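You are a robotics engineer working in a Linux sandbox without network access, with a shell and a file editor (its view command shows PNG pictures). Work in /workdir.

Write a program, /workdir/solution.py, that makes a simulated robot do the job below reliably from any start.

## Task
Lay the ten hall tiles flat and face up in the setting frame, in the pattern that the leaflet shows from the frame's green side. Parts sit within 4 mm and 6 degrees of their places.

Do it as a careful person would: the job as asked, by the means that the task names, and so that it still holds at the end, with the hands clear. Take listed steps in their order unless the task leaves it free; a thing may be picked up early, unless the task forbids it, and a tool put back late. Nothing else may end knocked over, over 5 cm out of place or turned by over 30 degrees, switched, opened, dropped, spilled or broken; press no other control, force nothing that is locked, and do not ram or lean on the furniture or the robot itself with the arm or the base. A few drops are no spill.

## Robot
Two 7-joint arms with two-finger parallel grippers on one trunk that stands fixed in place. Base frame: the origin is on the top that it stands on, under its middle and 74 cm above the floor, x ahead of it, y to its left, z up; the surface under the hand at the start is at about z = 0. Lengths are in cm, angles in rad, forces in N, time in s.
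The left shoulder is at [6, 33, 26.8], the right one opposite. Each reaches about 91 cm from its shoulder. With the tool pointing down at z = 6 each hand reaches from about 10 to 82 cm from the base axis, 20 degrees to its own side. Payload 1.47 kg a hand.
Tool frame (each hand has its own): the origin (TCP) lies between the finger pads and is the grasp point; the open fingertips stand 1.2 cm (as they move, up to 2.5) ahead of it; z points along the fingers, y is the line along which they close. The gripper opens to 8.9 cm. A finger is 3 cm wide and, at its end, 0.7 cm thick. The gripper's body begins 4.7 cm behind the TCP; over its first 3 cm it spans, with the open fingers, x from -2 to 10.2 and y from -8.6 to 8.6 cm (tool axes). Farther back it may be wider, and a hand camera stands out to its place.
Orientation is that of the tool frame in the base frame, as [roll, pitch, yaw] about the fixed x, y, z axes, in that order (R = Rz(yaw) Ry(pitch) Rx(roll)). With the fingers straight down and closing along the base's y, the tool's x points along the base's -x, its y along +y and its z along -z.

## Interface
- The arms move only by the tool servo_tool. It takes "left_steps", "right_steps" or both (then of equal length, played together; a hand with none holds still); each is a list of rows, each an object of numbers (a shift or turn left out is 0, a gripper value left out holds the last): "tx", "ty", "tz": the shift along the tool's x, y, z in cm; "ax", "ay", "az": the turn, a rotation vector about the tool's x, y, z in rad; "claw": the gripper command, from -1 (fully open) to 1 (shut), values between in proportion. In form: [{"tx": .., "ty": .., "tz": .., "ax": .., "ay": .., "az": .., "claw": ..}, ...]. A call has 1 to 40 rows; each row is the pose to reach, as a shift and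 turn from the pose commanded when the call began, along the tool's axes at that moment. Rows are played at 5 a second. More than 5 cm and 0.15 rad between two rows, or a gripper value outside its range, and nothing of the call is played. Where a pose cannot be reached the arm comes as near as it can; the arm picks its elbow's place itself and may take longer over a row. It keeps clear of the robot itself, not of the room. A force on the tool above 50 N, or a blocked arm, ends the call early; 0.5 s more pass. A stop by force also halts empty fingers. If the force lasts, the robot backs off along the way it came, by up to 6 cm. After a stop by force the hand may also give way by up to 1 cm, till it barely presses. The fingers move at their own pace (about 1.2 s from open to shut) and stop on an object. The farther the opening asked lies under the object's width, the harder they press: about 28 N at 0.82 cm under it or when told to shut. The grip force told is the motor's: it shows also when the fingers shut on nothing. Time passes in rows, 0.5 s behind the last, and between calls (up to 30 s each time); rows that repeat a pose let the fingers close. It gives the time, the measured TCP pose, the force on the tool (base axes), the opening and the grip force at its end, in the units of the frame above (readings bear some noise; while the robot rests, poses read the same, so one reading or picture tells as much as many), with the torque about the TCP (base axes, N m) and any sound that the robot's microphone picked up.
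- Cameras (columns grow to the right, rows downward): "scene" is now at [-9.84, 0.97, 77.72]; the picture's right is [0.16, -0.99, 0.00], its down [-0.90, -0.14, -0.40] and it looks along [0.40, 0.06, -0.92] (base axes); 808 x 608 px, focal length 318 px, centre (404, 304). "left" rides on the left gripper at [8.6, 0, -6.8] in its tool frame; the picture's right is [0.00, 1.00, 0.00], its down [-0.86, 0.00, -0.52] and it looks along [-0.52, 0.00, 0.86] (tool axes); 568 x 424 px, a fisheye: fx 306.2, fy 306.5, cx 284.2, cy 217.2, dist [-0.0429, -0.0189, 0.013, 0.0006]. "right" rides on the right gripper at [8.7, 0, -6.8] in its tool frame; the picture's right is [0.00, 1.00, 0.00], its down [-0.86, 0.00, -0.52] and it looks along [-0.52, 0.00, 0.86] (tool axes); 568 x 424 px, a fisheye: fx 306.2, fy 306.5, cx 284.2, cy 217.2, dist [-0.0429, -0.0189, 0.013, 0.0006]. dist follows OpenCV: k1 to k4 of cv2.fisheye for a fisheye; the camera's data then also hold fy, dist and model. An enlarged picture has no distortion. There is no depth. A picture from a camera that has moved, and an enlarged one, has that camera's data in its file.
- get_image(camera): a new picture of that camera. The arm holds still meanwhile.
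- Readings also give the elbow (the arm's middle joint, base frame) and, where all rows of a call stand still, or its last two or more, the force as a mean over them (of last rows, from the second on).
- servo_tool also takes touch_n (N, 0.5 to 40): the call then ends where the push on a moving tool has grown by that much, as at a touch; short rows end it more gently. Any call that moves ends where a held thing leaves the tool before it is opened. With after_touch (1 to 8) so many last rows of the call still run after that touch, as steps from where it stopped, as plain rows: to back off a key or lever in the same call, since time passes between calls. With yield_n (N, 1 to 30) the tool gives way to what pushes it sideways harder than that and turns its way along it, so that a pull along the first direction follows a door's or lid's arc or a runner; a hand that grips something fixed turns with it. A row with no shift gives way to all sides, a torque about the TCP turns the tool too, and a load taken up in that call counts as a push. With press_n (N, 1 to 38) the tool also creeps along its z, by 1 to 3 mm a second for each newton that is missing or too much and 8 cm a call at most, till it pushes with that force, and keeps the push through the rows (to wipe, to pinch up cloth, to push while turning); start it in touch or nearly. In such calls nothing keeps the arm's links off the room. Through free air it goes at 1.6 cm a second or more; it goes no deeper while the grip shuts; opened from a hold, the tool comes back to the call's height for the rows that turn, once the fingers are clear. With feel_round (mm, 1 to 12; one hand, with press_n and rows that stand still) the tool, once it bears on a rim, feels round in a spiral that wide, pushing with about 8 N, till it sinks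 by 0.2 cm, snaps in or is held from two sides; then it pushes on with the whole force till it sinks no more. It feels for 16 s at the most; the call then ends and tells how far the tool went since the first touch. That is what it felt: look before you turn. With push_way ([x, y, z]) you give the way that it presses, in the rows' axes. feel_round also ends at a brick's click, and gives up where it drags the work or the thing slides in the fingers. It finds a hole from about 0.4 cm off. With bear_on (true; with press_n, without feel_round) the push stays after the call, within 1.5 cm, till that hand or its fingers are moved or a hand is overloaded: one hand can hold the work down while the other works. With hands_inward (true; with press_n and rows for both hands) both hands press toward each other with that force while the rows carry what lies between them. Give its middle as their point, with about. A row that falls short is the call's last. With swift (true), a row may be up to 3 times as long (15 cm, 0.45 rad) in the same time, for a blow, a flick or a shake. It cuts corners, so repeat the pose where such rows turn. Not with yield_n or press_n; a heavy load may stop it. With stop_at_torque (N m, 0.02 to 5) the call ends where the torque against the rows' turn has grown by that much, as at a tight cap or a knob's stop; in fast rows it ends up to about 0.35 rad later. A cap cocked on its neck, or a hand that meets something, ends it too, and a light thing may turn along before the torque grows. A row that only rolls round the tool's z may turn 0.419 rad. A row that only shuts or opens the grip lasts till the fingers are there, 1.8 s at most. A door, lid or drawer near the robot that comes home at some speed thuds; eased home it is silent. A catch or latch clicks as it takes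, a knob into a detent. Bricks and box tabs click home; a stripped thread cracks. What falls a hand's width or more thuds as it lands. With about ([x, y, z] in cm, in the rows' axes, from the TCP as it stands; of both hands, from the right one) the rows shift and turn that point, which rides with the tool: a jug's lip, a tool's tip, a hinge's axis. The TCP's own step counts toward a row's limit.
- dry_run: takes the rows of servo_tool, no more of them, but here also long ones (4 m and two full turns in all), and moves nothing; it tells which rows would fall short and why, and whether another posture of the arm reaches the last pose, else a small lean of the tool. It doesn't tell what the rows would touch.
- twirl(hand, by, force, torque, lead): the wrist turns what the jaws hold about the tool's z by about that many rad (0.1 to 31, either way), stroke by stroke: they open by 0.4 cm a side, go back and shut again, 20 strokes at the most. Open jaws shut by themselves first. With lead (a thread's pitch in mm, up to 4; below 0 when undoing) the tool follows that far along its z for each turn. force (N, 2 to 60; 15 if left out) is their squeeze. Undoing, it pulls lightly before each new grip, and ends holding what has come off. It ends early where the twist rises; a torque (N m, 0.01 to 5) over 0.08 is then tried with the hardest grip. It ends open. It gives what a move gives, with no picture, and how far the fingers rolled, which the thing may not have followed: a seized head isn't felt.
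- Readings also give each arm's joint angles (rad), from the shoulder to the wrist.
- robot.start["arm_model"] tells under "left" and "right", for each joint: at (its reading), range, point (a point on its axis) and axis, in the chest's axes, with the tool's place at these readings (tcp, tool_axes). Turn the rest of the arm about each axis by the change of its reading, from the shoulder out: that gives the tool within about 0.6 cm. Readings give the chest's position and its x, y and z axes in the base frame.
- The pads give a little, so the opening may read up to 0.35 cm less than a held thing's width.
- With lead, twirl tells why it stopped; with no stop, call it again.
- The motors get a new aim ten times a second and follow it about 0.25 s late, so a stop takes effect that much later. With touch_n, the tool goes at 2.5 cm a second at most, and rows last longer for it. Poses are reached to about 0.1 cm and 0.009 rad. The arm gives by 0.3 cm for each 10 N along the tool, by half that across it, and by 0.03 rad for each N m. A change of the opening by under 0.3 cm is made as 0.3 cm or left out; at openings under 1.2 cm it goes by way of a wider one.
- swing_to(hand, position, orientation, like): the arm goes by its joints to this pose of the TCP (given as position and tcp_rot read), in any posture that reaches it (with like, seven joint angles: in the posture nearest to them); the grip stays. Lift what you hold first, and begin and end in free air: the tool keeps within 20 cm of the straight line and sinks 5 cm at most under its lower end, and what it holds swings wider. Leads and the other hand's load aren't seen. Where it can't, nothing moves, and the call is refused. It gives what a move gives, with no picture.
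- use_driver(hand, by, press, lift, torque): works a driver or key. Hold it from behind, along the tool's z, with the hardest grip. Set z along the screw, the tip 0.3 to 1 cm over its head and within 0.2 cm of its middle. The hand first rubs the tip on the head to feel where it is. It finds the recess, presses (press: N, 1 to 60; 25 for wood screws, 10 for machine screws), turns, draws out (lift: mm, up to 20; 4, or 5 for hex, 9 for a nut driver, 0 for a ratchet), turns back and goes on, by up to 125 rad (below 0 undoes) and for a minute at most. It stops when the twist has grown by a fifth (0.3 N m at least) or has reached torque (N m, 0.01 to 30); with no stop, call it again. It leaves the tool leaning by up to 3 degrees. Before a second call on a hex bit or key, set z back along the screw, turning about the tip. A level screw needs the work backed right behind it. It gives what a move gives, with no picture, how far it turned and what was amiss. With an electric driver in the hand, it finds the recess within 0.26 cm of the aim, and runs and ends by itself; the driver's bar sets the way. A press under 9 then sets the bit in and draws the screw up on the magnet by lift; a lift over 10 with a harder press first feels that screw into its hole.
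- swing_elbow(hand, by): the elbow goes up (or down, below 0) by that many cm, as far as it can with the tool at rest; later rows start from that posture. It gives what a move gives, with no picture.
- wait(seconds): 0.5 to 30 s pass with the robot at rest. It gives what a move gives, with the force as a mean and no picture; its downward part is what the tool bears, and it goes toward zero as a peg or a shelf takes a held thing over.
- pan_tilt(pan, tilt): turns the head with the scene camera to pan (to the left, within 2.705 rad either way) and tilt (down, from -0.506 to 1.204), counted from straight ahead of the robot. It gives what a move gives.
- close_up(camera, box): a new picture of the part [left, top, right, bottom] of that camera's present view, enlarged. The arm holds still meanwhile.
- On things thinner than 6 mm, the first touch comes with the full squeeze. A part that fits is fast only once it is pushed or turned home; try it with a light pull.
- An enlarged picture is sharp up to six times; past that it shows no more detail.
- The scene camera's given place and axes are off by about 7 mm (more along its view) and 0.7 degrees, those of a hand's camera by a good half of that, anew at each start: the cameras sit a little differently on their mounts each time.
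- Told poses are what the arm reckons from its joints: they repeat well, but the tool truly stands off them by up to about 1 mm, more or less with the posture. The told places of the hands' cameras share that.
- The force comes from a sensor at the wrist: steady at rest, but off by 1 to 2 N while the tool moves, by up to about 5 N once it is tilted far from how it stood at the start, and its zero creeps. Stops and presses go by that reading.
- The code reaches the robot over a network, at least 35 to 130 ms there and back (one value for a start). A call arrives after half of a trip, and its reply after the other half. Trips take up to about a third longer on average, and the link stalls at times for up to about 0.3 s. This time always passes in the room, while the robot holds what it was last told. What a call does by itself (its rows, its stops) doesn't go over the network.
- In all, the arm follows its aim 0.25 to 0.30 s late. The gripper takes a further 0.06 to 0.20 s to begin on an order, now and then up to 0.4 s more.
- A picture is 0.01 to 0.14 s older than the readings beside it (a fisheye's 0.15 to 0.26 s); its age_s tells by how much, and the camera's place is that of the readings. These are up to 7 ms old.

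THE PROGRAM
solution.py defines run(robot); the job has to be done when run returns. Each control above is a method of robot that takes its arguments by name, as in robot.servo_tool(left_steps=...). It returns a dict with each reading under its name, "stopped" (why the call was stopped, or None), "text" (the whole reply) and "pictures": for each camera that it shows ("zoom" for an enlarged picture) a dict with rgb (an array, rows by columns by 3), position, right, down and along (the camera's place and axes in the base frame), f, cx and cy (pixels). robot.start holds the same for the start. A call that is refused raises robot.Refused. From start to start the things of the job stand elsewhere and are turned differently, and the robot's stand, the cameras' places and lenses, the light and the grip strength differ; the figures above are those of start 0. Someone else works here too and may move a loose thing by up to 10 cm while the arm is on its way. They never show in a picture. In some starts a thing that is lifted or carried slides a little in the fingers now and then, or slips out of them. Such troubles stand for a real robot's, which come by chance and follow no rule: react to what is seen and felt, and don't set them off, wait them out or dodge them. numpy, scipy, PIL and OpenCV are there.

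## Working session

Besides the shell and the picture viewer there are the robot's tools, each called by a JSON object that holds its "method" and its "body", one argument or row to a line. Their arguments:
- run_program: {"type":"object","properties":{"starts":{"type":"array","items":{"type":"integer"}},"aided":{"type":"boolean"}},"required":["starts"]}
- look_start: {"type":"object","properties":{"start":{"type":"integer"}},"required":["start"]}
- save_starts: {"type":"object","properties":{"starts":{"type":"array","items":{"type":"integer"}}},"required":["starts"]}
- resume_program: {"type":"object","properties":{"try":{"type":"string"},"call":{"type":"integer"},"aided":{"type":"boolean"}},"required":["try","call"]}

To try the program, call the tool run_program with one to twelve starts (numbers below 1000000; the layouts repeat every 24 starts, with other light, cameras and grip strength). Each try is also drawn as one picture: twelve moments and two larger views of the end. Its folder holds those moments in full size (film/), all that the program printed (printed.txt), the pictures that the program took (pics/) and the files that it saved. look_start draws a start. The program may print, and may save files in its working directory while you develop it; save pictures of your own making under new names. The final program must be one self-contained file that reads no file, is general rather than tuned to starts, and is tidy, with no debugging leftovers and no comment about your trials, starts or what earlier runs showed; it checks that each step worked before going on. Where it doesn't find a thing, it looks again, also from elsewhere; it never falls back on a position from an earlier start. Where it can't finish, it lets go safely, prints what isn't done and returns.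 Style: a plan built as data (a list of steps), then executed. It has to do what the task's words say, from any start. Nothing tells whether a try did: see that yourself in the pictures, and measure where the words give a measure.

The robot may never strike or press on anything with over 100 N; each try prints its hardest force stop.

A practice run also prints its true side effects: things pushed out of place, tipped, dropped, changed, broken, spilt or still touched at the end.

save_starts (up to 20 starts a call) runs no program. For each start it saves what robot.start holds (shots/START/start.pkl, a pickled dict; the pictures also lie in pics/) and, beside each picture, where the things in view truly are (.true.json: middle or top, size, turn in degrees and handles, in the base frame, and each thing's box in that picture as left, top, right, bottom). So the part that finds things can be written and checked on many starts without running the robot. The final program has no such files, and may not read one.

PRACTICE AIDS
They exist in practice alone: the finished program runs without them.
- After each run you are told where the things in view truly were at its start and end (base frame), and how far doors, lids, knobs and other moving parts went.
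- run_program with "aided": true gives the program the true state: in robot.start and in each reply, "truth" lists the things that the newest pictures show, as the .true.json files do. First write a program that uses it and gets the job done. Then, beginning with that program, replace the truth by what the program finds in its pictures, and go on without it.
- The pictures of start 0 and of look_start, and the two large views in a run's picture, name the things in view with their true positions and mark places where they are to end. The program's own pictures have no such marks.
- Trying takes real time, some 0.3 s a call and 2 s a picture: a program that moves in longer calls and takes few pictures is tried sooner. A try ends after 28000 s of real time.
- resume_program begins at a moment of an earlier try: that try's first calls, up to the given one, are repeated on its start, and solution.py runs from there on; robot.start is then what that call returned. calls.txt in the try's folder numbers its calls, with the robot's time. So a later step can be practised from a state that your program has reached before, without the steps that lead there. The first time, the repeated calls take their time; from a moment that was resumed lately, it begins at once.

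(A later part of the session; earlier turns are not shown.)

```bash
cd /workdir/dev; cat parts/2_vision.py
```

```text
# ---------------------------------------------------------------------------- pictures
def ramp(value, low, high):
    return np.clip((value - low) / (high - low), 0, 1)


class View:
    """A picture, its camera, and how well each pixel matches each colour of the job."""

    def __init__(self, picture, tint=None, mount=np.zeros(6)):
        self.rgb = np.asarray(picture["rgb"], np.float32)
        left, _, right = np.linalg.svd(np.array([picture["right"], picture["down"], picture["along"]], float).T)
        self.told = shift(*picture["position"])
        self.told[:3, :3] = left @ right
        self.focal = np.array([picture["f"], picture.get("fy", picture["f"])])
        self.centre = np.array([picture["cx"], picture["cy"]])
        self.fisheye = np.array(picture["dist"]) if picture.get("model") == "fisheye" else None
        self.remount(mount)
        self.seen = np.ones(self.rgb.shape[:2], np.float32)
        if self.fisheye is not None:
            rows, columns = np.indices(self.seen.shape)
            self.seen[np.hypot(columns - self.centre[0], rows - self.centre[1]) > 295] = 0
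        self.sort_colours(tint)

    def remount(self, mount):
        self.camera = self.told @ shift(*mount[:3], turn=mount[3:])
        self.eye = self.camera[:3, 3]

    def hide_gripper(self, tool, opening):
        for side in (1, -1):
            inner = side * opening / 2
            for half_x, thick, back, front in ((1.5, 0.8, -1.5, 0), (1.7, 1.9, -5, -1.3), (2, 5, -9, -4.5)):
                corners = lattice((-half_x, half_x), (inner, inner + side * thick), (back, front))
                self.hide(carry(tool, corners + (0, 0, tip_ahead(opening))))
        self.seen[int(self.centre[1] + 0.55 * self.focal[1]):] = 0

    def sort_colours(self, tint):
        """Colours are judged against the table's wood, which cancels exposure and colour cast."""
        red, green, blue = cv2.split(np.log(cv2.GaussianBlur(self.rgb, (0, 0), 0.7) + 4))
        tone = cv2.merge([green, red - green, green - blue])
        if tint is None:
            table = self.sample(tone, raised(lattice(np.arange(5, 55.0), np.arange(-45, 45.0)), 0))
            table = table[table[:, 0] > 3.8]
            tint = np.median(table[table[:, 1:].sum(1) > np.percentile(table[:, 1:].sum(1), 70) - 0.12, 1:], 0)
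        self.tint = tint
        warm, yellow = tone[..., 1] - np.float32(tint[0]), tone[..., 2] - np.float32(tint[1])
        woodiness = np.hypot(warm, yellow)
        light = green - np.float32(np.percentile(green[woodiness <= max(0.06, woodiness.min())], 60))
        pale = -warm - yellow
        self.colour = {
            "wood": ramp(-woodiness, -0.17, -0.1) * ramp(light, -0.9, -0.6),
            "black": ramp(-light, 0.5, 0.85) * ramp(pale, 0.0, 0.2) * ramp(-pale, -0.85, -0.65),
            "cream": ramp(light + 2 * np.minimum(pale, 0.14), 0.1, 0.5) * ramp(pale, 0.05, 0.13) * ramp(-pale, -0.4, -0.29),
            "red": ramp(warm - yellow, 0.15, 0.4),
            "blue": ramp(pale, 0.5, 0.75) * ramp(-yellow, 0.3, 0.45),
            "green": ramp(yellow - warm, 0.25, 0.55),
            "paper": ramp(light, -0.1, 0.25) * ramp(pale, 0.15, 0.28),
            "board": ramp(-light, 0.3, 0.65) * ramp(-pale, -0.1, 0.1),
        }

    def pixels(self, points):
        x, y, z = np.moveaxis((points - self.eye) @ self.camera[:3, :3], -1, 0)
        if self.fisheye is None:
            scale = 1 / np.maximum(z, 1e-3)
        else:
            radius = np.hypot(x, y) + 1e-9
            angle = np.minimum(np.arctan2(radius, z), 1.5)
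            scale = angle * np.polyval([*self.fisheye[::-1], 1], angle * angle) / radius
        return np.stack([x * scale, y * scale], -1) * self.focal + self.centre

    @staticmethod
    def lookup(image, pixels):
        flat = np.clip(pixels.reshape(-1, 2), -9, 9999).astype(np.float32)
        padded = np.resize(flat, (len(flat) // 1024 + 1, 1024, 2))
        values = cv2.remap(image, padded, None, cv2.INTER_LINEAR).reshape((-1,) + image.shape[2:])
        return values[:len(flat)].reshape(pixels.shape[:-1] + image.shape[2:])

    def sample(self, image, points):
        return self.lookup(image, self.pixels(points))

    def match(self, colour, points):
        pixels = self.pixels(points)
        return self.lookup(self.colour[colour], pixels) * self.lookup(self.seen, pixels)

    def cover(self, image, points, value):
        """Paints the part of an image that a convex thing covers, and a little more."""
        hull = cv2.convexHull(np.clip(self.pixels(points), -3000, 3000).astype(np.int32))
        cv2.fillConvexPoly(image, hull, value)
        cv2.polylines(image, [hull], True, value, 6)

    def hide(self, points):
        self.cover(self.seen, points, 0)

    def pixel_size(self, point):
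        ray = point - self.eye
        return ray @ ray / abs(ray[2]) / self.focal[0]

    def from_above(self, colour, z, cell):
        """The ground points of a grid at height z, and the colour's match at each."""
        xs, ys = np.arange(-30, 90, cell), np.arange(-110, 110, cell)
        points = lattice(xs, ys).reshape(len(xs), len(ys), 2)
        return points, self.match(colour, raised(points, z))


def peaks(points, strength, least, apart):
    """The strongest points, no two of them nearer than `apart`."""
    chosen = strength > least
    points, found = points[chosen][np.argsort(-strength[chosen])], []
    while len(points) and len(found) < 40:
        found.append(points[0])
        points = points[np.linalg.norm(points - points[0], axis=1) > apart]
    return found


# ---------------------------------------------------------------------------- finding things
def on_sheet(points):
    """Points of the leaflet's sheet (to the right of its middle, up from its foot) in the leaflet's axes."""
    right, up = points[..., 0], points[..., 1]
    return np.stack([right, up * np.sin(SHEET_LEAN) - SHEET_FOOT, up * np.cos(SHEET_LEAN)], -1)


def leaflet_corners(spot):
    sheet = on_sheet(box(SHEET_WIDTH / 2, SHEET_LENGTH / 2, 0, SHEET_LENGTH / 2))
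    return spread(spot, np.vstack([sheet, raised(box(SHEET_WIDTH / 2, SHEET_FOOT), 0)]))[0]


def find_leaflet(view):
    edge, normals = rim(box(SHEET_WIDTH / 2, SHEET_LENGTH / 2, 0, SHEET_LENGTH / 2), 4, 2)

    def rater(inset, outset):
        inside, outside = on_sheet(edge - inset * normals), on_sheet(edge + outset * normals)
        return lambda spots: (view.match("paper", spread(spots, inside))
                              - view.match("paper", spread(spots, outside))).mean(1)

    spot, _ = search(rater(1.5, 2.0), (60, 0, -np.pi / 2), (2, 2, 0.08), (14, 32, 16), 2)
    spot, score = search(rater(0.5, 0.6), spot, (0.5, 0.5, 0.02), (5, 5, 5))
    return spot if score > 0.3 else None


def read_pattern(view, leaflet):
    """The kind of tile for each slot, from the leaflet's view from above; None where that is unclear."""
    def colours(spots, points):
        return view.sample(view.rgb, carry(pose_at(leaflet), on_sheet(spread(spots, PANEL_SCALE * points)))) + 4

    edge, normals = rim(box(*BOARD), 1.5, 1)

    def rate(spots):
        return np.log(colours(spots, edge + 0.6 * normals) / colours(spots, edge - 0.6 * normals)).mean((1, 2))

    panel, contrast = search(rate, (*PANEL_MIDDLE, 0), (0.2, 0.2, 0.03), (10, 10, 1))
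    label = lattice(np.linspace(-5.5, 5.5, 12), (-8.2,))
    panel = max((panel, panel + (0, 0, np.pi)), key=lambda at: (colours(at, label) @ (-1, 1, 0)).mean())
    patch = {"middle": rim(box(1.9, 1.9), 0.5, 0.1)[0], "side": lattice(np.linspace(-2, 2, 9), (-0.4, 0, 0.4))}
    tones = {slot: np.log(np.median(colours(panel, spread(spot, patch.get(slot[1], patch["side"]))[0])[0], 0))
             for slot, spot in SLOTS.items()}
    sides = sorted((slot for slot in SLOTS if slot[1] != "middle"), key=lambda slot: tones[slot].mean())
    middles = sorted((slot for slot in SLOTS if slot[1] == "middle"), key=lambda slot: tones[slot] @ (1, 0, -1))
    apart = min((tones[sides[4]] - tones[sides[3]]).mean(), (tones[middles[1]] - tones[middles[0]]) @ (1, 0, -1))
    if contrast < 0.5 or apart < 0.4:
        return None
    return dict(zip(sides + middles, ["black"] * 4 + ["cream"] * 4 + ["blue", "red"]))


def wood_at(views, points):
    return np.max([view.match("wood", points) for view in views], 0)


def find_table(views, leaflet):
    """The table's far, left and right edges, each as (outward normal, offset)."""
    def falls(normal, offsets, band):
        points = offsets[:, None, None] * normal + band[:, None] * normal[::-1] * (-1, 1)
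        inside, outside = (raised(points + step * normal, 0) for step in (-1.5, 1.5))
        seen = np.max([view.sample(view.seen, inside) * view.sample(view.seen, outside) for view in views], 0)
        return (seen * (wood_at(views, inside) - wood_at(views, outside))).sum(1) / (seen.sum(1) + 8)

    edges = []
    for angle in leaflet[2] + np.pi / 2 + np.linspace(-0.35, 0.35, 41):
        far = heading(angle)
        offsets = leaflet[:2] @ far + np.arange(3.0, 40)
        fall = falls(far, offsets, leaflet[:2] @ heading(angle + np.pi / 2) + np.arange(-70.0, 70))
        edges.append((fall.max(), far, offsets[fall.argmax()]))
    _, far, depth = max(edges, key=lambda edge: edge[0])
    table = [(far, depth)]
    for side in (1, -1):
        normal = side * far[::-1] * (-1, 1)
        offsets = leaflet[:2] @ normal + np.arange(SHEET_WIDTH / 2, 130)
        fall = falls(normal, offsets, -side * (depth - np.arange(2.0, 55)))
        first = np.argmax(fall > 0.6 * fall.max())
        table.append((normal, offsets[first + fall[first:first + 5].argmax()]))
    return table


def find_tub(view, table):
    points, red = view.from_above("red", TUB_HEIGHT, 0.5)
    lid = cv2.GaussianBlur(red * within(table, points, 2), (0, 0), 4)
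    found = peaks(points, lid, 0.68, 10)
    return found[0] if found else None


def within(table, points, margin):
    return np.all([points @ normal < offset + margin for normal, offset in table], 0)


def frame_rater(view):
    """Rates spots of the frame by its green label and by the dark board round its rails."""
    board_edge, board_normals = rim(box(*BOARD), 2.5, 1)
    rail_edge, rail_normals = rim(box(*RAILS), 2.5, 1)
    marks = [("green", raised(lattice(np.linspace(-5.6, 5.6, 12), (-8.8, -7.9)), BED_Z), 0.5),
             ("green", raised(lattice((-6.8, 6.8), (-8.3,)), BED_Z), -0.1),
             ("board", raised(board_edge - 0.7 * board_normals, BED_Z), 0.4),
             ("board", raised(rail_edge + 0.3 * rail_normals, RAIL_Z), 0.2),
             ("board", raised(rail_edge - 0.3 * rail_normals, RAIL_Z), -0.4)]
    return lambda spots: sum(weight * view.match(colour, spread(spots, at)).mean(1) for colour, at, weight in marks)


def find_frame(view):
    """The frame's spot, wherever it is in the picture, and the score of the match."""
    def from_label(rows):
        return np.column_stack([rows[:, :2] + 8.3 * heading(rows[:, 2] + np.pi / 2), rows[:, 2]])

    rate = frame_rater(view)
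    points, green = view.from_above("green", BED_Z, 0.5)
    best = None, 0.0
    for seed in peaks(points, cv2.GaussianBlur(green, (0, 0), 1.5), 0.25, 7)[:6]:
        label, _ = search(lambda rows: rate(from_label(rows)), (*seed, 0), (0.9, 0.9, 0.14), (6, 6, 22), 1)
        found = search(rate, from_label(label[None])[0], (0.4, 0.4, 0.04), (3, 3, 4))
        best = max(best, found, key=lambda pair: pair[1])
    return best


TILE_STEPS = np.array([0.35, 0.35, 0.45, 0.1, 0.15, 0.1])


def tile_rater(views, maps, kind, edge_up=0, band=0.2):
    """Rates poses of a tile's uppermost side by how well the tile fills the colour maps, and no more."""
    outline, depth = OUTLINE[kind], GLAZED_SIDE
    if edge_up:
        outline = box(outline[:, 0].max(), GLAZED_SIDE / 2, 0, edge_up * (GLAZED_SIDE - THICK) / 2)
        depth = WIDTH[kind]
    edge, normals = rim(outline, 1.0, 0.4 if edge_up else 0.6)
    edge, normals, steps = np.tile(edge, (2, 1)), np.tile(normals, (2, 1)), np.repeat((band, 3 * band), len(edge))
    level = -(edge_up == 1) * np.maximum(0, np.abs(edge[:, 0]) - MITRED[3, 0])
    inside, outside = (raised(edge + side * steps[:, None] * normals, level) for side in (-0.75, 1))
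    foot = raised(outside[:, :2], np.where(normals[:, 1] * edge_up > 0.5, level, -depth))

    def rate(poses):
        turns, middles, marks = poses[:, :3, :3].swapaxes(1, 2), poses[:, None, :3, 3], []
        for view, colour in zip(views, maps):
            eye = (view.eye - middles) @ poses[:, :3, :3]
            facing = ((eye - outside)[..., :2] * normals).sum(-1, keepdims=True) > 0
            marks.append(view.sample(colour, inside @ turns + middles).mean(1)
                         - view.sample(colour, np.where(facing, foot, outside) @ turns + middles).mean(1))
        return np.mean(marks, 0)

    return rate


def fit_flat_tile(view, kind, seed):
    """The best match near a ground point for a tile that lies flat on the table, face up."""
    rater = tile_rater([view], [view.colour[kind] * view.seen], kind)

    def best_near(row, steps, counts, rounds):
        return search(lambda rows: rater(poses_at(rows)), row, (steps[0], steps[0], 0, steps[1], 0, 0),
                      (counts[0], counts[0], 0, counts[1], 0, 0), rounds)

    rough, _ = best_near((*seed, THICK, 0, 0, 0), (0.7, np.pi / 12), (4, 12 if OUTLINE[kind] is MITRED else 3), 2)
    row, score = max((best_near(rough + (0, 0, 0, flip, 0, 0), (0.3, 0.06), (2, 2), 3) for flip in (0, np.pi)),
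                     key=lambda pair: pair[1])
    pose = poses_at(row[None])[0]
    if OUTLINE[kind] is SQUARE:
        flower = carry(pose, raised(lattice(*[np.linspace(-0.8, 0.8, 5)] * 2), 0))
        score *= ramp(1 - view.match(kind, flower).mean(), 0.1, 0.25)
    return Tile(kind, pose, score, view.pixel_size(pose[:3, 3]))


def find_tiles(view, allowed):
    """Tiles that lie on the table at the ground points which `allowed` passes, the best match first."""
    points, wood = view.from_above("wood", THICK, 0.4)
    likely = allowed(points) & (cv2.blur(wood, (35, 35)) > 0.2)
    found = []
    for kind, outline in OUTLINE.items():
        colour = view.from_above(kind, THICK, 0.4)[1]
        edge, normals = rim(outline, 1.0, 0.1)
        for seed in peaks(points, cv2.GaussianBlur(colour, (0, 0), 2.5) * likely, 0.3, 4.0):
            if view.pixel_size(np.array([*seed, THICK])) < 0.8:
                tile = fit_flat_tile(view, kind, seed)
                around = carry(tile.pose, raised(edge + 2.2 * normals, -THICK))
                tile.score *= ramp(view.match("wood", around).mean(), 0.05, 0.35)
                found.append(tile)
    tiles = []
    for tile in sorted(found, key=lambda tile: -tile.score):
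        if tile.score > 0.5 and not any(overlap(tile, other) for other in tiles):
            tiles.append(tile)
    return tiles


def unexplained(view, kind, known):
    """The view's map of a kind's colour, damped where known tiles account for it."""
    weight = np.ones_like(view.seen)
    for tile in known:
        if tile.kind == kind:
            view.cover(weight, corners_of(tile), 0.35)
    return view.colour[kind] * view.seen * weight


def find_stray(views, kind, known, near):
    """A tile that lies near a point in any way, such as tilted, on other things or on its edge; or None."""
    maps = [unexplained(view, kind, known) for view in views]
    points = (near + lattice(*[np.arange(-18, 18, 0.4)] * 2)).reshape(90, 90, 2)
    colour = np.mean([view.sample(image, raised(points, 3.0)) for view, image in zip(views, maps)], 0)
    seeds = peaks(points, cv2.GaussianBlur(colour, (0, 0), 2.5), 0.2, 3.5)[:5]
    best = Tile(kind, np.eye(4), 0.0)
    for edge_up in (0, 1, -1) if OUTLINE[kind] is MITRED else (0, 1):
        rough, fine = (tile_rater(views, maps, kind, edge_up, band) for band in (0.2, 0.1))
        top = WIDTH[kind] if edge_up else THICK
        starts = [search(lambda rows: rough(poses_at(rows)), (*seed, top + z, 0, 0, 0), (0.8, 0.8, 0, np.pi / 10, 0, 0),
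                         (3, 3, 0, 10, 0, 0), 1) for seed in seeds for z in (0, 1, 1.9, 2.7, 3.5)]
        for row, _ in sorted(starts, key=lambda pair: -pair[1])[:4]:
            tries = [climb(lambda rows: rough(poses_at(rows)), row + (0, 0, 0, flip, 0, 0), TILE_STEPS)
                     for flip in (0, np.pi)]
            row, score = climb(lambda rows: fine(poses_at(rows)), max(tries, key=lambda pair: pair[1])[0], TILE_STEPS / 3)
            if score - 0.05 * abs(edge_up) > best.score:
                pose = poses_at(row[None])[0] @ np.linalg.inv(top_of(kind, edge_up))
                best = Tile(kind, pose, score - 0.05 * abs(edge_up), 0.05, edge_up)
    return best if best.score > 0.33 else None


def refit_laid(views, tile, known):
    """A tile that lies flat on the frame's bed, measured anew near where it is thought to be."""
    rate = tile_rater(views, [unexplained(view, tile.kind, known) for view in views], tile.kind, band=0.15)
    row, score = search(lambda rows: rate(tile.pose @ poses_at(rows)) - 0.03 * np.abs(rows) @ (1, 1, 0, 5, 0, 0),
                        np.zeros(6), (0.3, 0.3, 0, 0.06, 0, 0), (5, 5, 0, 5, 0, 0))
    return Tile(tile.kind, tile.pose @ poses_at(row[None])[0], score, 0.05)


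# ---------------------------------------------------------------------------- measuring by edges
Match = namedtuple("Match", "pixels normals good")


def snap(view, signal, points, normals, reach):
    """For each point of an edge, the pixel within reach where the signal falls most steeply outwards."""
    pixels = view.pixels(points)
    along = view.pixels(points + 0.05 * np.cross(normals, (0, 0, 1))) - pixels
    along /= np.linalg.norm(along, axis=1, keepdims=True) + 1e-12
    across = along[:, ::-1] * (-1, 1)
    across *= np.sign(((view.pixels(points + 0.05 * normals) - pixels) * across).sum(1, keepdims=True))
    steps = np.arange(-reach - 2, reach + 2.01, 0.25)
    line = pixels[:, None] + steps[:, None] * across[:, None]
    profile = np.mean([view.lookup(signal, line + side * along[:, None]) for side in range(-2, 3)], 0)
    fall = -4 * np.gradient(cv2.GaussianBlur(profile, (0, 1), 2.5), axis=1)
    rows, top = np.arange(len(points)), fall[:, 8:-8].argmax(1) + 8
    before, peak, after = fall[rows, top - 1], fall[rows, top], fall[rows, top + 1]
    offset = steps[top] + 0.125 * (before - after) / np.minimum(before - 2 * peak + after, -1e-6)
    good = (peak > 4) & (peak >= np.maximum(before, after)) & (view.lookup(view.seen, line).min(1) > 0.99)
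    return Match(pixels + offset[:, None] * across, across, good)


def misfit(view, points, match):
    return ((view.pixels(points) - match.pixels) * match.normals).sum(1)[match.good]


def adjust(residuals, values, prior, leeway, scale):
    """Robust least squares: pixel residuals far beyond `scale` count little; `leeway` is the prior's spread."""
    values, stiffness = np.array(values, float), 1 / np.square(leeway)
    for _ in range(5):
        now = residuals(values)
        slopes = np.column_stack([(residuals(values + 1e-4 * axis) - now) / 1e-4 for axis in np.eye(len(values))])
        weighted = 4 * slopes.T / (1 + (now / scale) ** 2)
        values -= np.linalg.solve(weighted @ slopes + np.diag(stiffness), weighted @ now + stiffness * (values - prior))
    return values


def frame_edges():
    """Points on the edges of the rails, the label and the brass strip, their normals, and the part of each."""
    rails, rail_normals = rim(box(*RAILS), 0.35, 0.5)
    label, label_normals = rim(box(6.0, 0.9, 0, -8.2), 0.35, 0.4)
    strip, strip_normals = rim(box(0.2, BAY), 0.25, 0.4)
    shown = (label_normals[:, 1] < 0.5) & (label[:, 1] < -7.9)
    points = [raised(rails, RAIL_Z), raised(label[shown], BED_Z), raised(strip, RAIL_Z)]
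    normals = raised(np.vstack([rail_normals, label_normals[shown], strip_normals]), 0)
    return np.vstack(points), normals, np.repeat(range(3), [len(part) for part in points])


FRAME_POINTS, FRAME_NORMALS, FRAME_PARTS = frame_edges()
MOUNT_LEEWAY = np.array([0.6, 0.6, 0.6, 0.01, 0.01, 0.01])


def match_frame(view, spot, reach):
    points, normals = spread(spot, FRAME_POINTS)[0], spread(spot * (0, 0, 1), FRAME_NORMALS)[0]
    red, green, blue = cv2.split(view.rgb)
    matches = [snap(view, signal, points, normals, reach) for signal in (red, green - red, green - blue)]
    pixels, across, good = (np.array(field)[FRAME_PARTS, np.arange(len(points))] for field in zip(*matches))
    to_eye = view.eye - points
    steep = to_eye[:, 2] > 0.5 * np.linalg.norm(to_eye[:, :2], axis=1)
    clear = (FRAME_PARTS < 2) | (((to_eye * normals).sum(1) < 0) & (view.pixel_size(points[-1]) < 0.12))
    return Match(pixels, across, good & steep & clear)


def frame_support(view, spot, match):
    """How many edge points bear out the frame's spot, in the direction that has fewer."""
    close = np.abs(misfit(view, spread(spot, FRAME_POINTS)[0], match)) < 0.8
    return np.abs(FRAME_NORMALS[match.good][close, :2]).sum(0).min()


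def fit_frame(view, spot):
    """The frame's spot near a rough one, or None where its edges are not there."""
    for reach in (9, 4, 2):
        match = match_frame(view, spot, reach)
        spot = adjust(lambda at: misfit(view, spread(at, FRAME_POINTS)[0], match), spot, spot, (1, 1, 0.1), reach / 4)
    return spot if frame_support(view, spot, match) >= 15 else None


def fit_mount(views, spot, frame_leeway):
    """How a camera sits on its mount, from its views of the frame: (mount, frame's spot, share that fits)."""
    leeway = np.r_[MOUNT_LEEWAY, frame_leeway]

    def residuals(values, pairs):
        for view, _ in pairs:
            view.remount(values[:6])
        return np.concatenate([misfit(view, spread(values[6:], FRAME_POINTS)[0], match) for view, match in pairs])

    pairs = []
    for view in views:
        view.remount(np.zeros(6))
        rough, _ = search(frame_rater(view), spot, (0.5, 0.5, 0.03), (6, 6, 3))
        values = prior = np.r_[np.zeros(6), rough]
        for reach in np.array([0.5, 0.25, 0.1]) / view.pixel_size(np.array([*spot[:2], RAIL_Z])):
            pair = view, match_frame(view, values[6:], np.ceil(reach) + 1)
            values = adjust(lambda at: residuals(at, [pair]), values, prior, np.r_[MOUNT_LEEWAY, 1, 1, 0.1], reach / 3)
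        pairs.append(pair)
    values = prior = np.r_[np.zeros(6), spot]
    for scale in (20, 3, 0.6):
        values = adjust(lambda at: residuals(at, pairs), values, prior, leeway, scale)
    share = min((np.abs(residuals(values, [pair])) < 1).sum() / (pair[1].good.sum() + 10) for pair in pairs)
    return values[:6], values[6:], share


def tile_signal(view, kind):
    """An image that is higher on a tile of this kind than round it."""
    red, green, blue = cv2.split(view.rgb)
    return {"black": -red, "cream": green, "red": red - green, "blue": blue - red}[kind]


def petal_edges():
    """Points round the petals of the printed flower, and normals that point into the petals."""
    points, normals = [], []
    for k in range(8):
        middle, tip = (1.2, 2.1) if k % 2 else (0.9, 1.5)
        petal = spread(np.array([0, 0, k * np.pi / 4]), np.array([(0.3, 0), (middle, -0.35), (tip, 0), (middle, 0.35)]))
        edge, outward = rim(petal[0], 0.2, 0.2)
        points.append(raised(edge, 0.04))
        normals.append(raised(-outward, 0))
    return np.vstack(points), np.vstack(normals)


def glaze_edges(view, kind, pose):
    """Where the camera sees a tile's colour end (tile axes): points, and normals that point off the colour."""
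    edge, normals = rim(OUTLINE[kind], 0.2, 0.3)
    facing = ((carry(np.linalg.inv(pose), view.eye)[:2] - edge) * normals).sum(1) > 0
    face, normals = raised(edge, 0), raised(normals, 0)
    parts = [(face[~facing], normals[~facing])]
    if OUTLINE[kind] is SQUARE:
        parts.append(petal_edges())
    else:
        parts += [(face[facing] + (0, 0, z), normals[facing]) for z in (-GLAZED_SIDE, 0)[:1 + (kind == "cream")]]
    points, normals = map(np.vstack, zip(*parts))
    shown = view.sample(view.seen, carry(pose, points)) > 0.99
    return points[shown], normals[shown]


class Load:
    """A tile in the fingers. Its edges in a first picture, as it still lies on the table, show how it slides later."""

    def __init__(self, tile, held, width):
        self.kind, self.edge_up, self.origin = tile.kind, tile.edge_up, tile.pose[:2, 3]
        self.held, self.width = held, width  # the tile's pose in the tool's axes, and its width between the fingers
        self.points = self.normals = None
        self.bias = 0.0

    def slid(self, rows):
        """The poses after slides of (x, y, z, pitch, yaw) in the tool's axes."""
        slides = poses_at(np.column_stack([rows[:, :3] + self.held[:3, 3], rows[:, 4], 0 * rows[:, 0], rows[:, 3]]))
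        return slides @ shift(*-self.held[:3, 3]) @ self.held

    def fit(self, view, tool, middle, counts, leeway):
        """The tile's pose, and the misfit of each edge point (nan where no edge shows)."""
        signal, points = tile_signal(view, self.kind), self.points

        def rate(rows):
            poses = tool @ self.slid(rows)
            inner, outer = (view.sample(signal, (points + step * self.normals) @ poses[:, :3, :3].swapaxes(1, 2)
                                        + poses[:, None, :3, 3]) for step in (-0.08, 0.08))
            return np.tanh((inner - outer) / 25).mean(1) - 0.012 * np.abs(rows / leeway).sum(1)

        def errors(values):
            pixels = view.pixels(carry(tool @ self.slid(values[None])[0], points))
            return ((pixels - match.pixels) * match.normals).sum(1) - self.bias

        values, _ = search(rate, middle, (0.1, 0.1, 0.1, 0.04, 0.02), counts, 2)
        for reach in (3, 2):
            pose = tool @ self.slid(values[None])[0]
            match = snap(view, signal, carry(pose, points), self.normals @ pose[:3, :3].T, reach)
            values = adjust(lambda at: 0.4 * errors(at)[match.good], values, np.zeros(5), leeway, reach / 8)
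        return self.slid(values[None])[0], np.where(match.good, errors(values), np.nan)

    def learn(self, view, tool):
        """Measures the tile as it lies flat on the table; tells whether it is there."""
        self.held = np.linalg.inv(tool) @ pose_at(spot_of(tool @ self.held), THICK)
        self.points, self.normals = glaze_edges(view, self.kind, tool @ self.held)
        self.held, errors = self.fit(view, tool, np.zeros(5), (6, 1, 0, 0, 1), np.array([0.4, 0.15, 0.003, 0.001, 0.02]))
        self.bias = np.nan_to_num(errors)
        return np.mean(np.abs(errors) < 1.5) > 0.35

    def track(self, view, tool):
        """Follows any slide of the tile since the last picture."""
        held, errors = self.fit(view, tool, (0, 0, 0.25, 0, 0), (4, 0, 5, 4, 0), np.array([0.1, 0.02, 0.3, 0.02, 0.003]))
        if np.mean(np.abs(errors) < 1) > 0.3:
            self.held = held
```

```bash
cd /workdir/dev; cat parts/3_motion.py; cat harness.py
```

```text
# ---------------------------------------------------------------------------- the robot and the room
FULL_OPENING = 8.88
SHOULDER_Z, UPPER_ARM, FOREARM = 26.8, 29.8, 35.1
WRIST_BEHIND, WRIST_ASIDE = 24.7, 7.6
WRIST_RANGE, ROLL_LIMIT = (12.0, 64.7), 3.2
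BASE_RADIUS, POST_RADIUS = 6.3, 6.0
ROW_SHIFT, ROW_TURN = 3.5, 0.13
DOWN = shift(turn=(np.pi, 0, 0))

# The hand as balls (x, y, z, radius) in the tool's axes: fingers, knuckles, body, wrist, camera.
HAND = np.array([(0, 2.5, 0.5, 1.8), (0, -2.5, 0.5, 1.8), (0, 3.8, -3, 2.2), (0, -3.8, -3, 2.2),
                 (0, 5, -6.5, 2.6), (0, -5, -6.5, 2.6), (0, 2.5, -10, 3.8), (0, -2.5, -10, 3.8),
                 (0, 0, -15, 4.6), (0, 0, -20, 4.6), (0, 0, -25, 5), (8.8, 0, -8, 3), (6, 0, -12, 2.8)])
FINGER_BALLS = 4
POST = np.array([(0, 0, z, 5.0) for z in range(0, 30, 4)]
                + [(-2 - 0.18 * (z - 28), 0, z, 3.5) for z in range(30, 84, 4)])


def ball_gaps(balls, others):
    apart = np.linalg.norm(balls[..., None, :3] - others[:, :3], axis=-1) - balls[..., None, 3] - others[:, 3]
    return apart.min((-1, -2))


class Room:
    """What the arms have to keep clear of by themselves: the leaflet, the tub, the frame and the walls."""

    def __init__(self):
        self.leaflet = self.tub = self.frame = None
        self.table = []

    def clearance(self, balls):
        """The least distance of each set of balls (n, m, 4) from the room; the fingers may be at the frame."""
        points, apart = balls[..., :3], [np.full(balls.shape[:-1], 99.0)]
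        if self.leaflet is not None:
            x, y, z = np.moveaxis(carry(np.linalg.inv(pose_at(self.leaflet)), points), -1, 0)
            front = z * np.sin(SHEET_LEAN) - (y + SHEET_FOOT) * np.cos(SHEET_LEAN)
            across = np.max([front, y - SHEET_FOOT, z - SHEET_LENGTH * np.cos(SHEET_LEAN) - 0.5], 0)
            apart.append(np.hypot(np.maximum(across, 0), np.maximum(np.abs(x) - SHEET_WIDTH / 2, 0)))
        if self.tub is not None:
            aside = np.linalg.norm(points[..., :2] - self.tub, axis=-1) - TUB_RADIUS - 1
            apart.append(np.hypot(np.maximum(aside, 0), np.maximum(points[..., 2] - TUB_HEIGHT, 0)))
        if self.frame is not None:
            outside = np.abs(carry(np.linalg.inv(pose_at(self.frame)), points)) - (*RAILS, LAID_Z)
            apart.append(np.linalg.norm(np.maximum(outside, 0), axis=-1))
            apart[-1][..., :FINGER_BALLS] = 99.0
        for (normal, offset), beyond in zip(self.table, (0, 12, 12)):
            apart.append(offset + beyond - points[..., :2] @ normal)
        return (np.min(apart, 0) - balls[..., 3]).min(-1)


class Arm:
    """One arm. A posture is (bearing, radius, height, roll, lean x, lean y) of the tool about the arm's base."""

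    def __init__(self, robot, readings, name, room):
        self.robot, self.readings, self.name, self.room = robot, readings, name, room
        self.side = 1 if name == "left" else -1
        self.base = np.add(readings["arm_model"][name]["point"][0][:2], readings["chest position"][:2])
        self.parked = np.array([-0.4 * self.side, 22, 56, 0, 0, 0])
        self.other = None
        self.aim = self.tool
        self.mount, self.tint, self.calibrated = np.zeros(6), None, False
        self.load = None

    @property
    def tool(self):
        pose = shift(*self.readings[self.name + "_position"])
        pose[:3, :3] = Rotation.from_euler("xyz", self.readings[self.name + "_tcp_rot"]).as_matrix()
        return pose

    @property
    def opening(self):
        return self.readings[self.name + "_width"]

    @property
    def force(self):
        return np.array(self.readings[self.name + "_contact_force"])

    @property
    def is_parked(self):
        return np.linalg.norm((self.aim - self.poses_of(self.parked)[0])[:3, 3]) < 1

    @property
    def posture(self):
        return self.posture_of(self.aim, self.side * self.readings[self.name + "_joint angles"][6])

    def posture_of(self, pose, roll_near=0.0):
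        up = -pose[:3, 2]
        lean = up[:2] / np.sinc(np.arccos(np.clip(up[2], -1, 1)) / np.pi)
        yaw = spot_of(shift(turn=(lean[1], -lean[0], 0)) @ pose)[2]
        out = pose[:2, 3] - self.base
        bearing = np.arctan2(out[1], out[0])
        return np.array([bearing, np.hypot(*out), pose[2, 3], roll_near + wrap(yaw - bearing - roll_near), *lean])

    def poses_of(self, postures):
        bearing, radius, height, roll, lean_x, lean_y = np.atleast_2d(postures).T
        poses = np.tile(np.eye(4), (len(roll), 1, 1))
        turn = (Rotation.from_rotvec(np.column_stack([-lean_y, lean_x, 0 * roll]))
                * Rotation.from_rotvec(np.outer(bearing + roll, (0, 0, 1))))
        poses[:, :3, :3] = turn.as_matrix() @ DOWN[:3, :3]
        poses[:, :3, 3] = raised(self.base + radius[:, None] * heading(bearing), height)
        return poses

    def body(self, poses):
        """For each tool pose, the balls of the hand, those of the links, and the wrist's reach from the shoulder."""
        hand = np.tile(HAND, (len(poses), 1, 1))
        hand[..., :3] = HAND[:, :3] @ poses[:, :3, :3].swapaxes(1, 2) + poses[:, None, :3, 3]
        shoulder, along = np.array([*self.base, SHOULDER_Z]), poses[:, :3, 2]
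        flange = poses[:, :3, 3] - WRIST_BEHIND * along
        outward = (flange - shoulder) * (1, 1, 0)
        outward /= np.linalg.norm(outward, axis=1, keepdims=True) + 1e-9
        aside = outward - along * (outward * along).sum(1, keepdims=True)
        wrist = flange - WRIST_ASIDE * aside / np.linalg.norm(aside, axis=1, keepdims=True)
        far, high = ((wrist - shoulder) * outward).sum(1), wrist[:, 2] - SHOULDER_Z
        reach = np.linalg.norm(wrist - shoulder, axis=1) * np.sign(far)
        bend = (UPPER_ARM ** 2 + reach ** 2 - FOREARM ** 2) / (2 * UPPER_ARM * np.abs(reach) + 1e-9)
        rise = (np.arctan2(high, far) + np.arccos(np.clip(bend, -1, 1)))[:, None]
        elbow = shoulder + UPPER_ARM * (outward * np.cos(rise) + np.sin(rise) * (0, 0, 1))
        links = [raised(wrist + share * (elbow - wrist), 5.5 + 4 * share) for share in np.linspace(0, 1, 6)]
        links += [raised(shoulder + share * (elbow - shoulder), 8.0) for share in (0.35, 0.7)]
        return hand, np.stack(links, 1), reach

    def column(self, shoulder):
        return np.array([(*self.base, z, BASE_RADIUS) for z in range(0, 20, 4)] + [(*self.base, SHOULDER_Z, shoulder)])

    def margins(self, poses, other_posture=None):
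        """For each tool pose, the room left to the things round the robot, and to its own body and reach."""
        hand, links, reach = self.body(poses)
        other = self.other.body(self.other.poses_of(self.other.parked if other_posture is None else other_posture))
        whole = np.concatenate([hand, links], 1)
        fixed = np.vstack([POST, self.other.column(11.2), other[0][0], other[1][0] - (0, 0, 0, 3)])
        own = np.min([ball_gaps(hand, np.vstack([fixed, self.column(9.0)])), ball_gaps(links[:, :3], fixed) + 1,
                      8 * (reach - WRIST_RANGE[0]), 2 * (WRIST_RANGE[1] - reach)], 0)
        return self.room.clearance(whole), own

    def suits(self, poses):
        """Whether the arm is likely to reach each pose, and safely."""
        room, own = self.margins(np.asarray(poses))
        return (room > 1.0) & (own > 0.0)

    # ------------------------------------------------------------------------ paths
    @staticmethod
    def rows_between(start, end):
        change = end - start
        length = np.linalg.norm([change[0] * max(start[1], end[1]), change[1], change[2]])
        turn = np.hypot(change[0] + change[3], np.hypot(change[4], change[5]))
        return max(length / ROW_SHIFT, turn / ROW_TURN)

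    def sweep(self, corners):
        """The tool poses of the rows that lead through these postures."""
        legs = [np.linspace(a, b, int(self.rows_between(a, b)) + 2)[1:] for a, b in zip(corners, corners[1:])]
        return self.poses_of(np.vstack(legs))

    def line(self, end, step=2.0, start=None):
        """The tool poses of the rows that lead straight to a pose."""
        start = self.aim if start is None else start
        change = np.linalg.inv(start) @ end
        turn = Rotation.from_matrix(change[:3, :3]).as_rotvec()
        count = int(max(np.linalg.norm(change[:3, 3]) / step, np.linalg.norm(turn) / ROW_TURN)) + 1
        return [start @ shift(*share * change[:3, 3], turn=share * turn) for share in np.arange(1, count + 1) / count]

    def detours(self, start, goal):
        """Lists of postures from start to goal, the shortest first."""
        low, random = min(start[2], goal[2]), np.random.default_rng(0)
        ways = [[start, goal]]
        for radius, height in itertools.product((23, 30, 38, 48), (0, 16, 24, 38)):
            out, back = start.copy(), goal.copy()
            out[1:3] = back[1:3] = radius, max(height, low)
            ways += [[start, *vias, goal] for vias in ([(out + back) / 2], [out], [back], [out, back])]
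        for count in (1, 2) * 120:
            vias = [start + share * (goal - start) for share in np.sort(random.uniform(0, 1, count))]
            for via in vias:
                via += random.normal(0, (0.25, 8, 8, 0.7, 0, 0))
                via[1:4] = np.clip(via[1:4], (21, low, -3), (70, 56, 3))
                via[4:] *= random.uniform(0.3, 1)
            ways.append([start, *vias, goal])
        return sorted(ways, key=lambda way: sum(self.rows_between(a, b) + 0.3 * abs(a[2] - b[2]) + 1
                                                for a, b in zip(way, way[1:])))

    def route(self, pose, then=()):
        """Rows to a pose that keep clear of everything, with the poses `then` in reach afterwards; or None."""
        start, goal = self.posture, self.posture_of(pose)
        goals = [goal + (0, 0, 0, turn, 0, 0) for turn in (0, -2 * np.pi, 2 * np.pi) if abs(goal[3] + turn) < ROLL_LIMIT]
        other = self.other.posture
        room_at_ends, own_at_ends = np.min(self.margins(np.array([self.aim, pose]), other), 1)
        for goal in sorted(goals, key=lambda goal: abs(goal[3] - start[3]) + 3 * abs(goal[3])):
            for wanted in (3.0, 0.5):
                asked = 0
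                for way in self.detours(start, goal):
                    poses = self.sweep(way)
                    room, own = self.margins(poses, other)
                    if room.min() > min(wanted + 1, room_at_ends - 0.3) and own.min() > min(wanted, own_at_ends - 0.3):
                        if self.in_reach([*poses[::-max(2, len(poses) // 28 + 1)][::-1], *then]):
                            return poses
                        asked += 1
                        if asked == 2:
                            break
        return None

    # ------------------------------------------------------------------------ moves
    def rows(self, poses, opening=None):
        rows, last = [], np.zeros(3)
        for change in np.linalg.inv(self.aim) @ np.asarray(poses):
            turn = Rotation.from_matrix(change[:3, :3]).as_rotvec()
            the_long_way = turn * (1 - 2 * np.pi / max(np.linalg.norm(turn), 1e-9))
            last = the_long_way if turn @ last < -2 else turn
            rows.append(dict(zip(("tx", "ty", "tz", "ax", "ay", "az"), np.r_[change[:3, 3], last].tolist())))
            if opening is not None:
                rows[-1]["claw"] = float(np.clip(1 - 2 * opening / FULL_OPENING, -1, 1))
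        return {self.name + "_steps": rows}

    def in_reach(self, poses):
        try:
            return self.robot.dry_run(**self.rows(poses))["text"].startswith("every row is in reach")
        except self.robot.Refused:
            return False

    def follow(self, poses, opening=None, **guard):
        """Plays the rows; tells whether the tool got to their end."""
        for first in range(0, len(poses), 40):
            part = poses[first:first + 40]
            self.readings.update(self.robot.servo_tool(**self.rows(part, opening), **guard))
            off = np.linalg.inv(part[-1]) @ self.tool
            if (self.readings["stopped"] or np.linalg.norm(off[:3, 3]) > 0.6
                    or Rotation.from_matrix(off[:3, :3]).magnitude() > 0.05):
                self.aim = self.tool
                return False
            self.aim = part[-1]
        return True

    def move(self, pose, opening=None, step=2.0):
        if not self.follow(self.line(pose, step), opening):
            raise Setback(f"the {self.name} arm fell short of its aim")

    def feel(self, pose, touch=4.0, step=0.4):
        """Goes gently to a pose; tells whether it got there without touching anything."""
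        return self.follow(self.line(pose, step), touch_n=touch)

    def rub(self, path):
        """Draws the tool level along a path of offsets while it presses lightly downwards."""
        down = (-self.aim[2, :3]).tolist()
        self.follow([shift(*offset) @ self.aim for offset in path], press_n=5.0, push_way=down, touch_n=20.0)
        self.aim = self.tool

    def grip(self, opening):
        self.follow([self.aim] * 2, opening)

    def look(self):
        """The hand camera's view, once the arm has come to rest."""
        self.readings.update(self.robot.wait(seconds=0.5))
        self.aim = self.tool
        picture = self.robot.get_image(camera=self.name)["pictures"][self.name]
        view = View(picture, self.tint, self.mount)
        view.hide_gripper(self.tool, self.opening)
        self.tint = view.tint
        return view




# ============================================================ DEV HARNESS (not part of the final file)
import pickle, traceback, time
_run = run
LOG = []
class _Spy:
    def __init__(s, robot): s._r = robot; s.start = robot.start; s.Refused = robot.Refused; s.last = dict(robot.start); s.n = 0; s.dry = 0; s.truth = robot.start.get('truth')
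    def __getattr__(s, name):
        f = getattr(s._r, name)
        def call(**k):
            r = f(**k); s.n += 1
            if name == 'dry_run':
                s.dry += 1
                if not r['text'].startswith('every row'): LOG.append(dict(t='dry', n=s.n, text=r['text'][:400], ctx=tuple(CTX)))
            elif r.get('pictures'):
                for c, p in r['pictures'].items():
                    q = dict(p); q['rgb'] = cv2.imencode('.png', p['rgb'])[1]
                    j = JOB[0]; a = {x.name: x for x in j.arms}.get(c)
                    LOG.append(dict(t='pic', n=s.n, cam=c, pic=q, ctx=tuple(CTX), truth=r.get('truth'), frame=j.room.frame, laid=dict(j.work.laid), leaflet=j.room.leaflet, tiles=[(t.kind, t.pose, t.score) for t in j.work.tiles],
                                    tool=a and a.tool, opening=a and a.opening, mount=a.mount if a else j.scene_mount, tint=a.tint if a else j.scene_tint,
                                    held=a and a.load and a.load.held, load=a and a.load and a.load.kind))
            else:
                s.last.update(r)
                LOG.append(dict(t='move', n=s.n, ctx=tuple(CTX), touch=k.get('touch_n'), rows=len(k.get('left_steps') or k.get('right_steps') or []), arm='left' if 'left_steps' in k else 'right',
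                                call=name, r={a: b for a, b in r.items() if a not in ('pictures', 'text', 'arm_model', 'truth')}, text=r['text'].split('clock')[0][:300]))
            return r
        return call
CTX = []; JOB = []
def _short(x):
    if isinstance(x, Arm): return x.name[0]
    if isinstance(x, Hold): return '%s/%d/%.1f' % (x.arm.name[0], round(np.degrees(x.turn)), x.pitch)
    if isinstance(x, Tile): return '%s(%.1f,%.1f,%.1f t%.0f e%d s%.2f)' % (x.kind, *x.pose[:3, 3], np.degrees(np.arccos(min(1, x.pose[2, 2]))), x.edge_up, x.score)
    if isinstance(x, np.ndarray): return str(x.round(1).tolist()) if x.size < 4 else 'T'
    if isinstance(x, tuple): return '-'.join(map(str, x))
    return type(x).__name__ if not isinstance(x, (str, int, float)) else str(x)
def _trace(cls, name):
    f = getattr(cls, name)
    def g(self, *a, **k):
        if cls is Job and not JOB: JOB.append(self)
        CTX.append(name + ' ' + ' '.join(map(_short, a)))
        LOG.append(dict(t='step', n=self.robot.n, ctx=tuple(CTX)))
        try: return f(self, *a, **k)
        except (Setback, Stuck) as e:
            if not hasattr(e, 'seen'): e.seen = 1; LOG.append(dict(t='err', n=self.robot.n, ctx=tuple(CTX), text=str(e)))
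            raise
        finally: CTX.pop()
    setattr(cls, name, g)
for _n in vars(Job).copy():
    if _n in 'leave_start survey read_leaflet hunt calibrate try_reach take take_stray put_down drag set_in check_laid get_clear park inspect find_near shove settle give_up'.split(): _trace(Job, _n)
_print = print
def print(*a): LOG.append(dict(t='say', n=JOB[0].robot.n, ctx=tuple(CTX), text=' '.join(map(str, a))))
def _note(name):
    f = getattr(Load, name)
    def g(self, view, tool):
        before = self.held; r = f(self, view, tool)
        LOG.append(dict(t='load', n=JOB[0].robot.n, ctx=tuple(CTX), what=name, before=before, held=self.held, tool=tool, kind=self.kind, ok=r)); return r
    setattr(Load, name, g)
_note('learn'); _note('track')
def _verdict(truth):
    f = [t for t in truth if 'frame' in t['name']][0]; out = []; ok = 0
    want = dict(zip(SLOTS, 'black black red cream cream cream cream blue black black'.split()))
    best = None
    for flip in (0, 180):
        F = np.linalg.inv(pose_at((*f['centre'][:2], np.radians(f['yaw'] + flip)))); errs = []
        for slot, spot in SLOTS.items():
            c = [(np.linalg.norm(carry(F, np.array(t['centre']))[:2] - spot[:2]), t) for t in truth if t['name'].startswith(want[slot])]
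            d, t = min(c, key=lambda p: p[0]) if c else (9, None)
            errs.append((d, t and abs((t['yaw'] - f['yaw'] + 45) % 90 - 45), t and t['tilt'], t and t['centre'][2]))
        if best is None or sum(e[0] for e in errs) < sum(e[0] for e in best): best = errs
    good = [e for e in best if e[0] < 0.4 and e[1] < 6 and e[2] < 2 and e[3] < 2.8]
    return 'GOOD %d worst %.2f %s' % (len(good), max([e[0] for e in good] + [0]), max([e[1] for e in good] + [0]))
def run(robot):
    spy = _Spy(robot); t0 = time.process_time()
    try: _run(spy)
    except Exception: _print(traceback.format_exc()[-900:])
    j = JOB[0]
    LOG.append(dict(t='end', n=spy.n, ctx=(), frame=j.room.frame, laid=j.work.laid, pattern=j.work.pattern))
    pickle.dump(LOG, open('log.pkl', 'wb'))
    if spy.truth: _print(_verdict(robot.get_image(camera='scene')['truth']), end=' ')
    _print('laid', len(j.work.laid), 'dry', spy.dry, 'cpu %.0f' % (time.process_time() - t0), 'setbacks', sum(l['t'] == 'err' for l in LOG), [l['text'] for l in LOG if l['t'] == 'say' and l['text'].startswith(('Stopped', 'Not'))])
```

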